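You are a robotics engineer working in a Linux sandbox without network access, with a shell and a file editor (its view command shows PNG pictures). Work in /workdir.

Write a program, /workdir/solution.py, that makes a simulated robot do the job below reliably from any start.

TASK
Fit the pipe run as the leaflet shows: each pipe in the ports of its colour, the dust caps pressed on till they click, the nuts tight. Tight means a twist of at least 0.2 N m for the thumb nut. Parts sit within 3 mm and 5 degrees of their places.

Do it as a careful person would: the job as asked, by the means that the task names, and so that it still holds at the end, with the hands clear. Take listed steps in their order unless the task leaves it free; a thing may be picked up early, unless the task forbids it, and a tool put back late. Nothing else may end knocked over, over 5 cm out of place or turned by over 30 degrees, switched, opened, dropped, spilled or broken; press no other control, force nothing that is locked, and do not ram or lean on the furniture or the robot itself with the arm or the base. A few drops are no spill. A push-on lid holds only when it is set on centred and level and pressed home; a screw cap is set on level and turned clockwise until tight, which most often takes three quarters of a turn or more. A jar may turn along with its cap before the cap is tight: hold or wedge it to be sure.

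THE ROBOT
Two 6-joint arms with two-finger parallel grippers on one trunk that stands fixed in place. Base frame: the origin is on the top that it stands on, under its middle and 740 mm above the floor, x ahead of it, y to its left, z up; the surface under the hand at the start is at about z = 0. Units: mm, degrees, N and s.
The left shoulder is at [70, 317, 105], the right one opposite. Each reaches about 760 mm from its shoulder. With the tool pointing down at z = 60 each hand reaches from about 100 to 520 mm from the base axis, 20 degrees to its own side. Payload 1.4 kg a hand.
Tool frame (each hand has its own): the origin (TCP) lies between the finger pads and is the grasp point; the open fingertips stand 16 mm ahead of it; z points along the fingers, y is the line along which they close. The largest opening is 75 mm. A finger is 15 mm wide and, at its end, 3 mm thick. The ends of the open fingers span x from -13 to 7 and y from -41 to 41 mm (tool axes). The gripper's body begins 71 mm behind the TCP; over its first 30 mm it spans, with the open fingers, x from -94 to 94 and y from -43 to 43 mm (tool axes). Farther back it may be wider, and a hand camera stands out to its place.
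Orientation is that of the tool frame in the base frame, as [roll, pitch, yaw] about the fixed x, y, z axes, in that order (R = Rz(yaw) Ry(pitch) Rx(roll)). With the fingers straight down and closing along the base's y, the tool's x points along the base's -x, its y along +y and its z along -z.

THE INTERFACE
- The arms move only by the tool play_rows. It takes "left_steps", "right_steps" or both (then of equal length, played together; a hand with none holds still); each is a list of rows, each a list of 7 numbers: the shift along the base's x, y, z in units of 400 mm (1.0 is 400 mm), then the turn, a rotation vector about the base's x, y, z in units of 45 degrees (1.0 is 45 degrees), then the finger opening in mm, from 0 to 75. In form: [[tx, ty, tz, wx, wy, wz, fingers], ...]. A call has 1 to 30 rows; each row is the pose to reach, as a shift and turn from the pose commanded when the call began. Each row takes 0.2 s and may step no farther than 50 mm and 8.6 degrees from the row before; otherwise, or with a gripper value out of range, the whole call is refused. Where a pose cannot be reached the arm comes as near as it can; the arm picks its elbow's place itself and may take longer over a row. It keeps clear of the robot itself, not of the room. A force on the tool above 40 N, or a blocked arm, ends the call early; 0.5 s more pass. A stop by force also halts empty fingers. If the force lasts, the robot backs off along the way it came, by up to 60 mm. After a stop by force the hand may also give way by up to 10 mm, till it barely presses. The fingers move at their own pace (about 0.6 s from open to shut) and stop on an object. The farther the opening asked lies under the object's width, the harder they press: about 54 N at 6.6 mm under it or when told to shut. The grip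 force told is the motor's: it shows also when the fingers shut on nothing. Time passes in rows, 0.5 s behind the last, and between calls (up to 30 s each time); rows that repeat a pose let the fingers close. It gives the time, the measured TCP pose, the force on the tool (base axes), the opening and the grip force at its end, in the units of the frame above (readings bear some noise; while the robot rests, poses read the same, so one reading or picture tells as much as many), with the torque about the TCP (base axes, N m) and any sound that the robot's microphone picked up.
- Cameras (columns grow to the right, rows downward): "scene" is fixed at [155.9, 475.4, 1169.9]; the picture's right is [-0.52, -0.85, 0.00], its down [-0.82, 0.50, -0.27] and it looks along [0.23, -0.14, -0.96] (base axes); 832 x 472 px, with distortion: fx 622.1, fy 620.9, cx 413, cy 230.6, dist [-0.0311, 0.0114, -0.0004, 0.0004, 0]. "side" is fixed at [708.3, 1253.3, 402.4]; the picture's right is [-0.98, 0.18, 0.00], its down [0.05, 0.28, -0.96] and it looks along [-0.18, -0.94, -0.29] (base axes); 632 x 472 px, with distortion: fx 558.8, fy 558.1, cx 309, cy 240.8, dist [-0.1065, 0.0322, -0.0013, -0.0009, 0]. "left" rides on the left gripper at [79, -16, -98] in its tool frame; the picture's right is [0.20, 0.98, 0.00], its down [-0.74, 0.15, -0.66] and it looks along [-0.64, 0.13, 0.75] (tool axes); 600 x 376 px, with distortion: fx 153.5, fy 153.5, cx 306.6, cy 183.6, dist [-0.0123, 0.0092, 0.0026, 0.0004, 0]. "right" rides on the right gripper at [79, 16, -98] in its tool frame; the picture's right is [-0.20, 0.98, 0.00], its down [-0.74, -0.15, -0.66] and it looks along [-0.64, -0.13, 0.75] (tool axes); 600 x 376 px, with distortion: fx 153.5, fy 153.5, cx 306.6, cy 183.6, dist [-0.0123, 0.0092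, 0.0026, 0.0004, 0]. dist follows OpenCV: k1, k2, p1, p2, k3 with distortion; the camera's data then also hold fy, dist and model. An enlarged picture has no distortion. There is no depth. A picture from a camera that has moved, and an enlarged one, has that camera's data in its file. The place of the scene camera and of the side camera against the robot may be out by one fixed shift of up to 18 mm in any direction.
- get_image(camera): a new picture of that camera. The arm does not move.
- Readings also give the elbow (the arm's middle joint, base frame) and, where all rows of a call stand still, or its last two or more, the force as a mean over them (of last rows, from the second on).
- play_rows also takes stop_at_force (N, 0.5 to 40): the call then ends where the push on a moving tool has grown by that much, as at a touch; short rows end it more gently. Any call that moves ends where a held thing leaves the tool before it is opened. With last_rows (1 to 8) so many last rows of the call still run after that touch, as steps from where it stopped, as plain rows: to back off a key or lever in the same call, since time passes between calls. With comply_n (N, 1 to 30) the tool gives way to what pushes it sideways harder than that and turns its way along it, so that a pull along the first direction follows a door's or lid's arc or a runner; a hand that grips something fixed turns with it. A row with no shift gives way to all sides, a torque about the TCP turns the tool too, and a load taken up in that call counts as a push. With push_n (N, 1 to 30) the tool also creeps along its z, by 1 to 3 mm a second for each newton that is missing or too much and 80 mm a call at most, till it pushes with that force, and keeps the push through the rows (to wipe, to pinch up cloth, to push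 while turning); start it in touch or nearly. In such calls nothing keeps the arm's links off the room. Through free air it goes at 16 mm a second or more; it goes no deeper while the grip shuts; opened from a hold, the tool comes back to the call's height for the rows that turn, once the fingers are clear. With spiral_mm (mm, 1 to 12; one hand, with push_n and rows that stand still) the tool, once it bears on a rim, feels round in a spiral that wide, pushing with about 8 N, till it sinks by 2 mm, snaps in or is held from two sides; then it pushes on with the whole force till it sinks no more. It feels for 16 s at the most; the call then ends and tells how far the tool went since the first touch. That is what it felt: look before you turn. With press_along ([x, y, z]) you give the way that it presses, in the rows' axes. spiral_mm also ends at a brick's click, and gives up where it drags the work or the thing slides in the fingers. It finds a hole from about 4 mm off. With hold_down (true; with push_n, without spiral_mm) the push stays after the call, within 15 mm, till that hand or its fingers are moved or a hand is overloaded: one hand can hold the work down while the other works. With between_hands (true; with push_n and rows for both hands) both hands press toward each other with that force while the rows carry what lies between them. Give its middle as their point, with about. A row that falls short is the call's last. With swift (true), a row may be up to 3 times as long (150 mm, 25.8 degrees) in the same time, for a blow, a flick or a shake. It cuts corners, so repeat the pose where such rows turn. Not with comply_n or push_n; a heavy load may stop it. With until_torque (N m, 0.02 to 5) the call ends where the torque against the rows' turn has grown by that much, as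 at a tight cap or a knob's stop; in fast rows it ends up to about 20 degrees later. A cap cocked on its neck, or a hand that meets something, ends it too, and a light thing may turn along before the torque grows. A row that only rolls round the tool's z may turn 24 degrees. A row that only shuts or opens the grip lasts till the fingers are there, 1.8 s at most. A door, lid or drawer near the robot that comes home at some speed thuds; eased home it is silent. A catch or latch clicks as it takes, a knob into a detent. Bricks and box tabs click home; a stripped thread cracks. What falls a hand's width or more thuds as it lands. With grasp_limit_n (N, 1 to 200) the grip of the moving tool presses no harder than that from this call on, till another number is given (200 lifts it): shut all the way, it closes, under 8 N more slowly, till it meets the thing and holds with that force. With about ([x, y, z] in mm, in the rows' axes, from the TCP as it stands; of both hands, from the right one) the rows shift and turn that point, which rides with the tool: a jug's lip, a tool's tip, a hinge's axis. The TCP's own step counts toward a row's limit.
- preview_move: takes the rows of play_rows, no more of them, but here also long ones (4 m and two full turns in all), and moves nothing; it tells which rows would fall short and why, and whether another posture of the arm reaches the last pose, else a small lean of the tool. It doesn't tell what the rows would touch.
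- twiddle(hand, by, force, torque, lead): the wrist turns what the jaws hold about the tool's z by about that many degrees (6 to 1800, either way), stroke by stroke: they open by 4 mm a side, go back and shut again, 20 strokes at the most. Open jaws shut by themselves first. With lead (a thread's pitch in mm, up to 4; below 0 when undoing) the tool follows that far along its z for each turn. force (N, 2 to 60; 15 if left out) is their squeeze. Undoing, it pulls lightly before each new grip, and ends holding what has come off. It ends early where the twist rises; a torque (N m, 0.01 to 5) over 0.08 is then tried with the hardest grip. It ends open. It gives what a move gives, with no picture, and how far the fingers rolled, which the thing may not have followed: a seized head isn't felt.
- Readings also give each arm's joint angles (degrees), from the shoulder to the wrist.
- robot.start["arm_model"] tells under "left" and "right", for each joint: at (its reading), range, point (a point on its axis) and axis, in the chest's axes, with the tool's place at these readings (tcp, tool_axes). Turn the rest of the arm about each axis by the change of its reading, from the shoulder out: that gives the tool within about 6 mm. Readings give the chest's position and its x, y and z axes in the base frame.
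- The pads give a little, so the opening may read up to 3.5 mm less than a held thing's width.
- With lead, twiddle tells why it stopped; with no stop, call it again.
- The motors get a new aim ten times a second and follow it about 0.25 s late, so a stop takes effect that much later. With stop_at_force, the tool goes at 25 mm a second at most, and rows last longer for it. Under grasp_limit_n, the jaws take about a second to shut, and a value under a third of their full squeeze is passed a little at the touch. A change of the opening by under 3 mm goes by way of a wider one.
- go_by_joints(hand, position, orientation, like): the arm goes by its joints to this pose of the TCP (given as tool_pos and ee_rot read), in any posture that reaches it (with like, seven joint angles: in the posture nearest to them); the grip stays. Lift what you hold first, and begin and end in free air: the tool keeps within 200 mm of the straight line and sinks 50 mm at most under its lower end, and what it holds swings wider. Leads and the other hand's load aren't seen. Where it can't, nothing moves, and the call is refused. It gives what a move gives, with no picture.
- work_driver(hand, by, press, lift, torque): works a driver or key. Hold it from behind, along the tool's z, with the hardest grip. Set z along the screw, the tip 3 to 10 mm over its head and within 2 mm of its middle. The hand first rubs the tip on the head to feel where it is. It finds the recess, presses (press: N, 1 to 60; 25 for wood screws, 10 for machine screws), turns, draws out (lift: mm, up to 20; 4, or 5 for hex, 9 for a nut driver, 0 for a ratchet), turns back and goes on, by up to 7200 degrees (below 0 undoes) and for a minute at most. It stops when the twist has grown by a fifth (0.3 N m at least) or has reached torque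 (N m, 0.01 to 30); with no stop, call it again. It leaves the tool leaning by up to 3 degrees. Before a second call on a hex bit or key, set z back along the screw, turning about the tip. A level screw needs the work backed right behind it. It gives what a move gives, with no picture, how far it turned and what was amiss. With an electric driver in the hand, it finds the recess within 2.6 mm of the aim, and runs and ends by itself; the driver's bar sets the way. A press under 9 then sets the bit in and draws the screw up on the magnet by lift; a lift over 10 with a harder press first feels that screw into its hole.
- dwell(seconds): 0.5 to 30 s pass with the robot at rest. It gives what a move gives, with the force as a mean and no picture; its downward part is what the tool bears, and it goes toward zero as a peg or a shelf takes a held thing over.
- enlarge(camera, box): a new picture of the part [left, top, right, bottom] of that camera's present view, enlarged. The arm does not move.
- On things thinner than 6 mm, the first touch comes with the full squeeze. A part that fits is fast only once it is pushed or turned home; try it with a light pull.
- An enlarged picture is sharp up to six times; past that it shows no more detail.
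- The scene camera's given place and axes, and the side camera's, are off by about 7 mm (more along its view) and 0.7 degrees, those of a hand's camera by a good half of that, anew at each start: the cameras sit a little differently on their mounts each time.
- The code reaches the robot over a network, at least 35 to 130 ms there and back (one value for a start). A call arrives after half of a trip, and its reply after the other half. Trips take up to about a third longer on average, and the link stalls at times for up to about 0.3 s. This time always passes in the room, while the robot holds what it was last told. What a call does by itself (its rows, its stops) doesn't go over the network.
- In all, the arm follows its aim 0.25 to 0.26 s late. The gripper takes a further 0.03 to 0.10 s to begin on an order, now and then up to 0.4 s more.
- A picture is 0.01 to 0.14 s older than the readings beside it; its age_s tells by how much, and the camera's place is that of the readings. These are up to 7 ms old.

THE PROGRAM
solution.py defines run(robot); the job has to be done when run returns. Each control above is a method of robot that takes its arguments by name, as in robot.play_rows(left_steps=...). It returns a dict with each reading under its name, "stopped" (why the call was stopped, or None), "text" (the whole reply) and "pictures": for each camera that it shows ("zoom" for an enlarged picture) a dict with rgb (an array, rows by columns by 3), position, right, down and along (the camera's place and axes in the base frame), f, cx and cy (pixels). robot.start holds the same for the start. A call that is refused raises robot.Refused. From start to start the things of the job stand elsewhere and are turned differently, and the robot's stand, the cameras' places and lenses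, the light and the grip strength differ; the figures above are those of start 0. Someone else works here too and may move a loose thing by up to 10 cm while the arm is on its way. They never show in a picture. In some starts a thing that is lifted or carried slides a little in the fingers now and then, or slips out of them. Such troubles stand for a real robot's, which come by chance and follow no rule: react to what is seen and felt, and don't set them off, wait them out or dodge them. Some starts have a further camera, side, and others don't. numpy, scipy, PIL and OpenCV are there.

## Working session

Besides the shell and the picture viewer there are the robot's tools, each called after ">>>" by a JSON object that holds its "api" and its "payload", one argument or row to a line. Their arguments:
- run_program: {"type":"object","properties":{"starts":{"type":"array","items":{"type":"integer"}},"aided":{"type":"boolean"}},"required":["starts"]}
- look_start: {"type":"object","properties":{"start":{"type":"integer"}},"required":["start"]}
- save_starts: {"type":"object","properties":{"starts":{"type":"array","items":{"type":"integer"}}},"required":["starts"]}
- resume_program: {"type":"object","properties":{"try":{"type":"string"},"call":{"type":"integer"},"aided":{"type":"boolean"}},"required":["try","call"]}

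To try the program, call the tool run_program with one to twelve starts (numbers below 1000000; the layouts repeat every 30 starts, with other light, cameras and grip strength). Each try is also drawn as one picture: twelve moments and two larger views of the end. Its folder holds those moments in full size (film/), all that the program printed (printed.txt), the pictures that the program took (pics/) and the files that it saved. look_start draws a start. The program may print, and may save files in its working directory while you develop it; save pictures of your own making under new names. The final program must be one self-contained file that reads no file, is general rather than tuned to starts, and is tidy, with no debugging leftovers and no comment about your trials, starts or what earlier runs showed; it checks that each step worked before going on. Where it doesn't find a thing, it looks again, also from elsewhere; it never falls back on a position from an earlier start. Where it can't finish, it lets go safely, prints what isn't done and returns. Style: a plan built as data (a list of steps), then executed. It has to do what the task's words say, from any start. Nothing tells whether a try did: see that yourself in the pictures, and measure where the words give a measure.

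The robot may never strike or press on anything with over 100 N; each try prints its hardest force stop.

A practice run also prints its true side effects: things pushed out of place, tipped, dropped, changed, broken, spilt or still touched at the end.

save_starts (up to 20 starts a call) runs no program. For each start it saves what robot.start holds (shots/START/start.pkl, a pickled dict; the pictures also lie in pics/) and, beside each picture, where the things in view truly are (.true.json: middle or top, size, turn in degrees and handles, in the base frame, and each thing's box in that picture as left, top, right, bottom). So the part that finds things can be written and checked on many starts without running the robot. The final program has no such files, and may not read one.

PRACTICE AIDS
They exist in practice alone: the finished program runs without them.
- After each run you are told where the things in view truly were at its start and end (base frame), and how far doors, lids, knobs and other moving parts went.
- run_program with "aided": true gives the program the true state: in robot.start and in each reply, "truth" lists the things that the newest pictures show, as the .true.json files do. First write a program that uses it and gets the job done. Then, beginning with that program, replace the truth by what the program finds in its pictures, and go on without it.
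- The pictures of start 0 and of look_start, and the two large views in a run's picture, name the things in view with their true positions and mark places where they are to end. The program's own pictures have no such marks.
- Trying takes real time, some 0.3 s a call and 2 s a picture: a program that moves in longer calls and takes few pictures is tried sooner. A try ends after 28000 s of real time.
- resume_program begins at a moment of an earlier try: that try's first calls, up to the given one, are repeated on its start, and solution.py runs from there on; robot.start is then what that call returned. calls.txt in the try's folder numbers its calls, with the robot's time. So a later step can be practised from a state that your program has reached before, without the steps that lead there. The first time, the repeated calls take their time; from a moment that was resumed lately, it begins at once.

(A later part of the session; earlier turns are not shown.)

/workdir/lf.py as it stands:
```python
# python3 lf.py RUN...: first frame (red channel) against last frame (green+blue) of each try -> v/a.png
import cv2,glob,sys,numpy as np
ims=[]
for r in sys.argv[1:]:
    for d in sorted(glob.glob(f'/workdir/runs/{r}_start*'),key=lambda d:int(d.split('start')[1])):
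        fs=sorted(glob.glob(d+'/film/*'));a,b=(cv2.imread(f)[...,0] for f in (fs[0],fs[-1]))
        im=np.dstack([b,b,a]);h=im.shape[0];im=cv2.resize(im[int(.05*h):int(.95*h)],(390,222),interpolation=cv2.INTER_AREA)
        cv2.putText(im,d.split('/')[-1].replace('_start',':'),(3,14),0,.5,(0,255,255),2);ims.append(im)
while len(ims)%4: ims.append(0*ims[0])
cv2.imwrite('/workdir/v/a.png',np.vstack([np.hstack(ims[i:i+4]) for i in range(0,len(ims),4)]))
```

```bash
cd /workdir && md5sum solution.py; timeout 60 python3 lf.py 028; ls runs/028_start323 | head; tail -5 runs/028_start323/calls.txt | cut -c1-300; for s in 327 320 323 325 328 333 336 339 344 349; do echo $s $(grep -c -i -E "left the tool|slip|thud" runs/028_start$s/calls.txt); done
```

```text
c0e230c521ffac444f5c451124c2f813  solution.py
calls.txt
film
film.png
pics
printed.txt
solution.py
2755 5068.6 s enlarge
2756 5074.3 s play_rows
2757 5075.1 s go_by_joints
2758 5076.3 s play_rows
2759 5077.0 s go_by_joints
327 0
320 0
323 0
325 0
328 0
333 0
336 0
339 0
344 0
349 0
```

View /workdir/runs/028_start323/film.png

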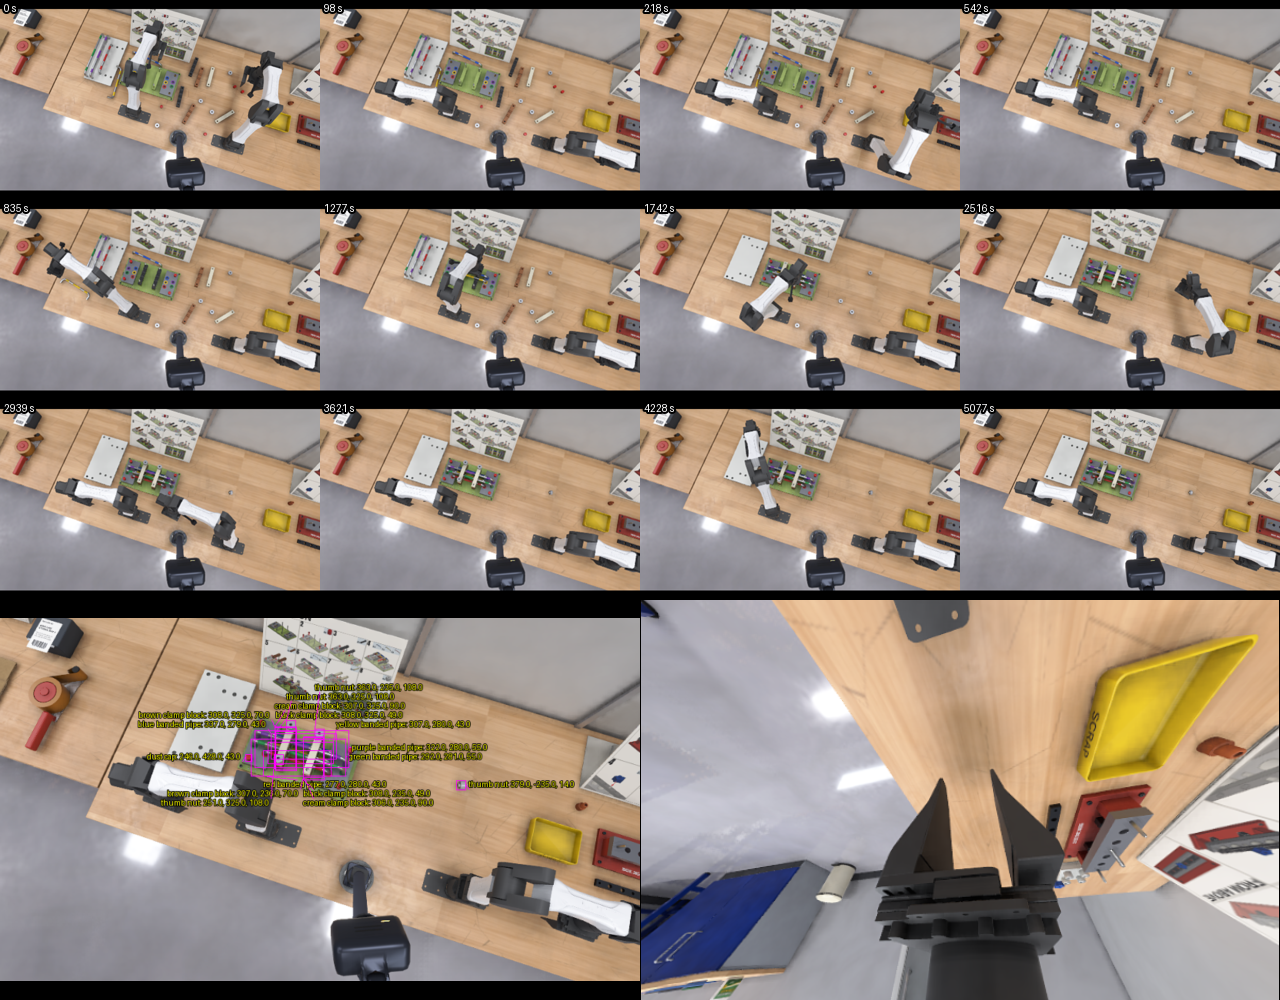

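View /workdir/v/a.png

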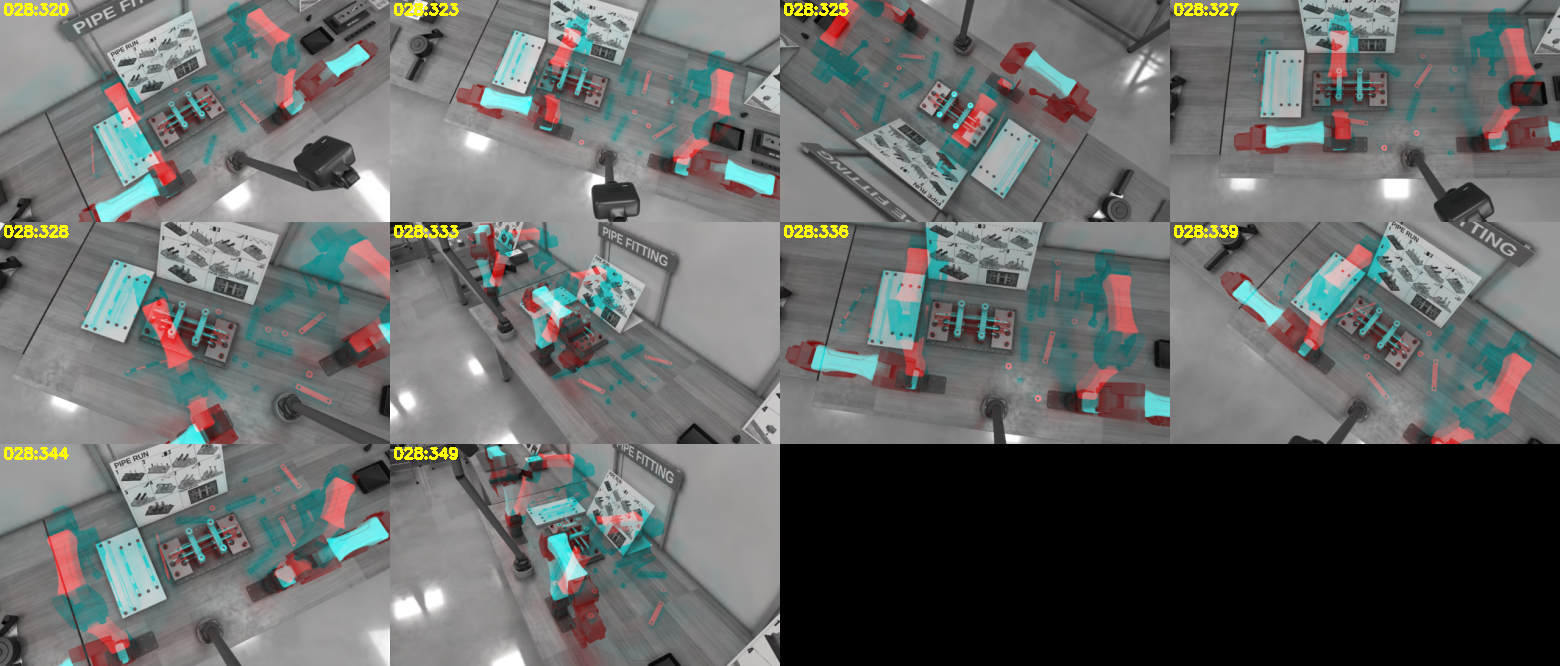

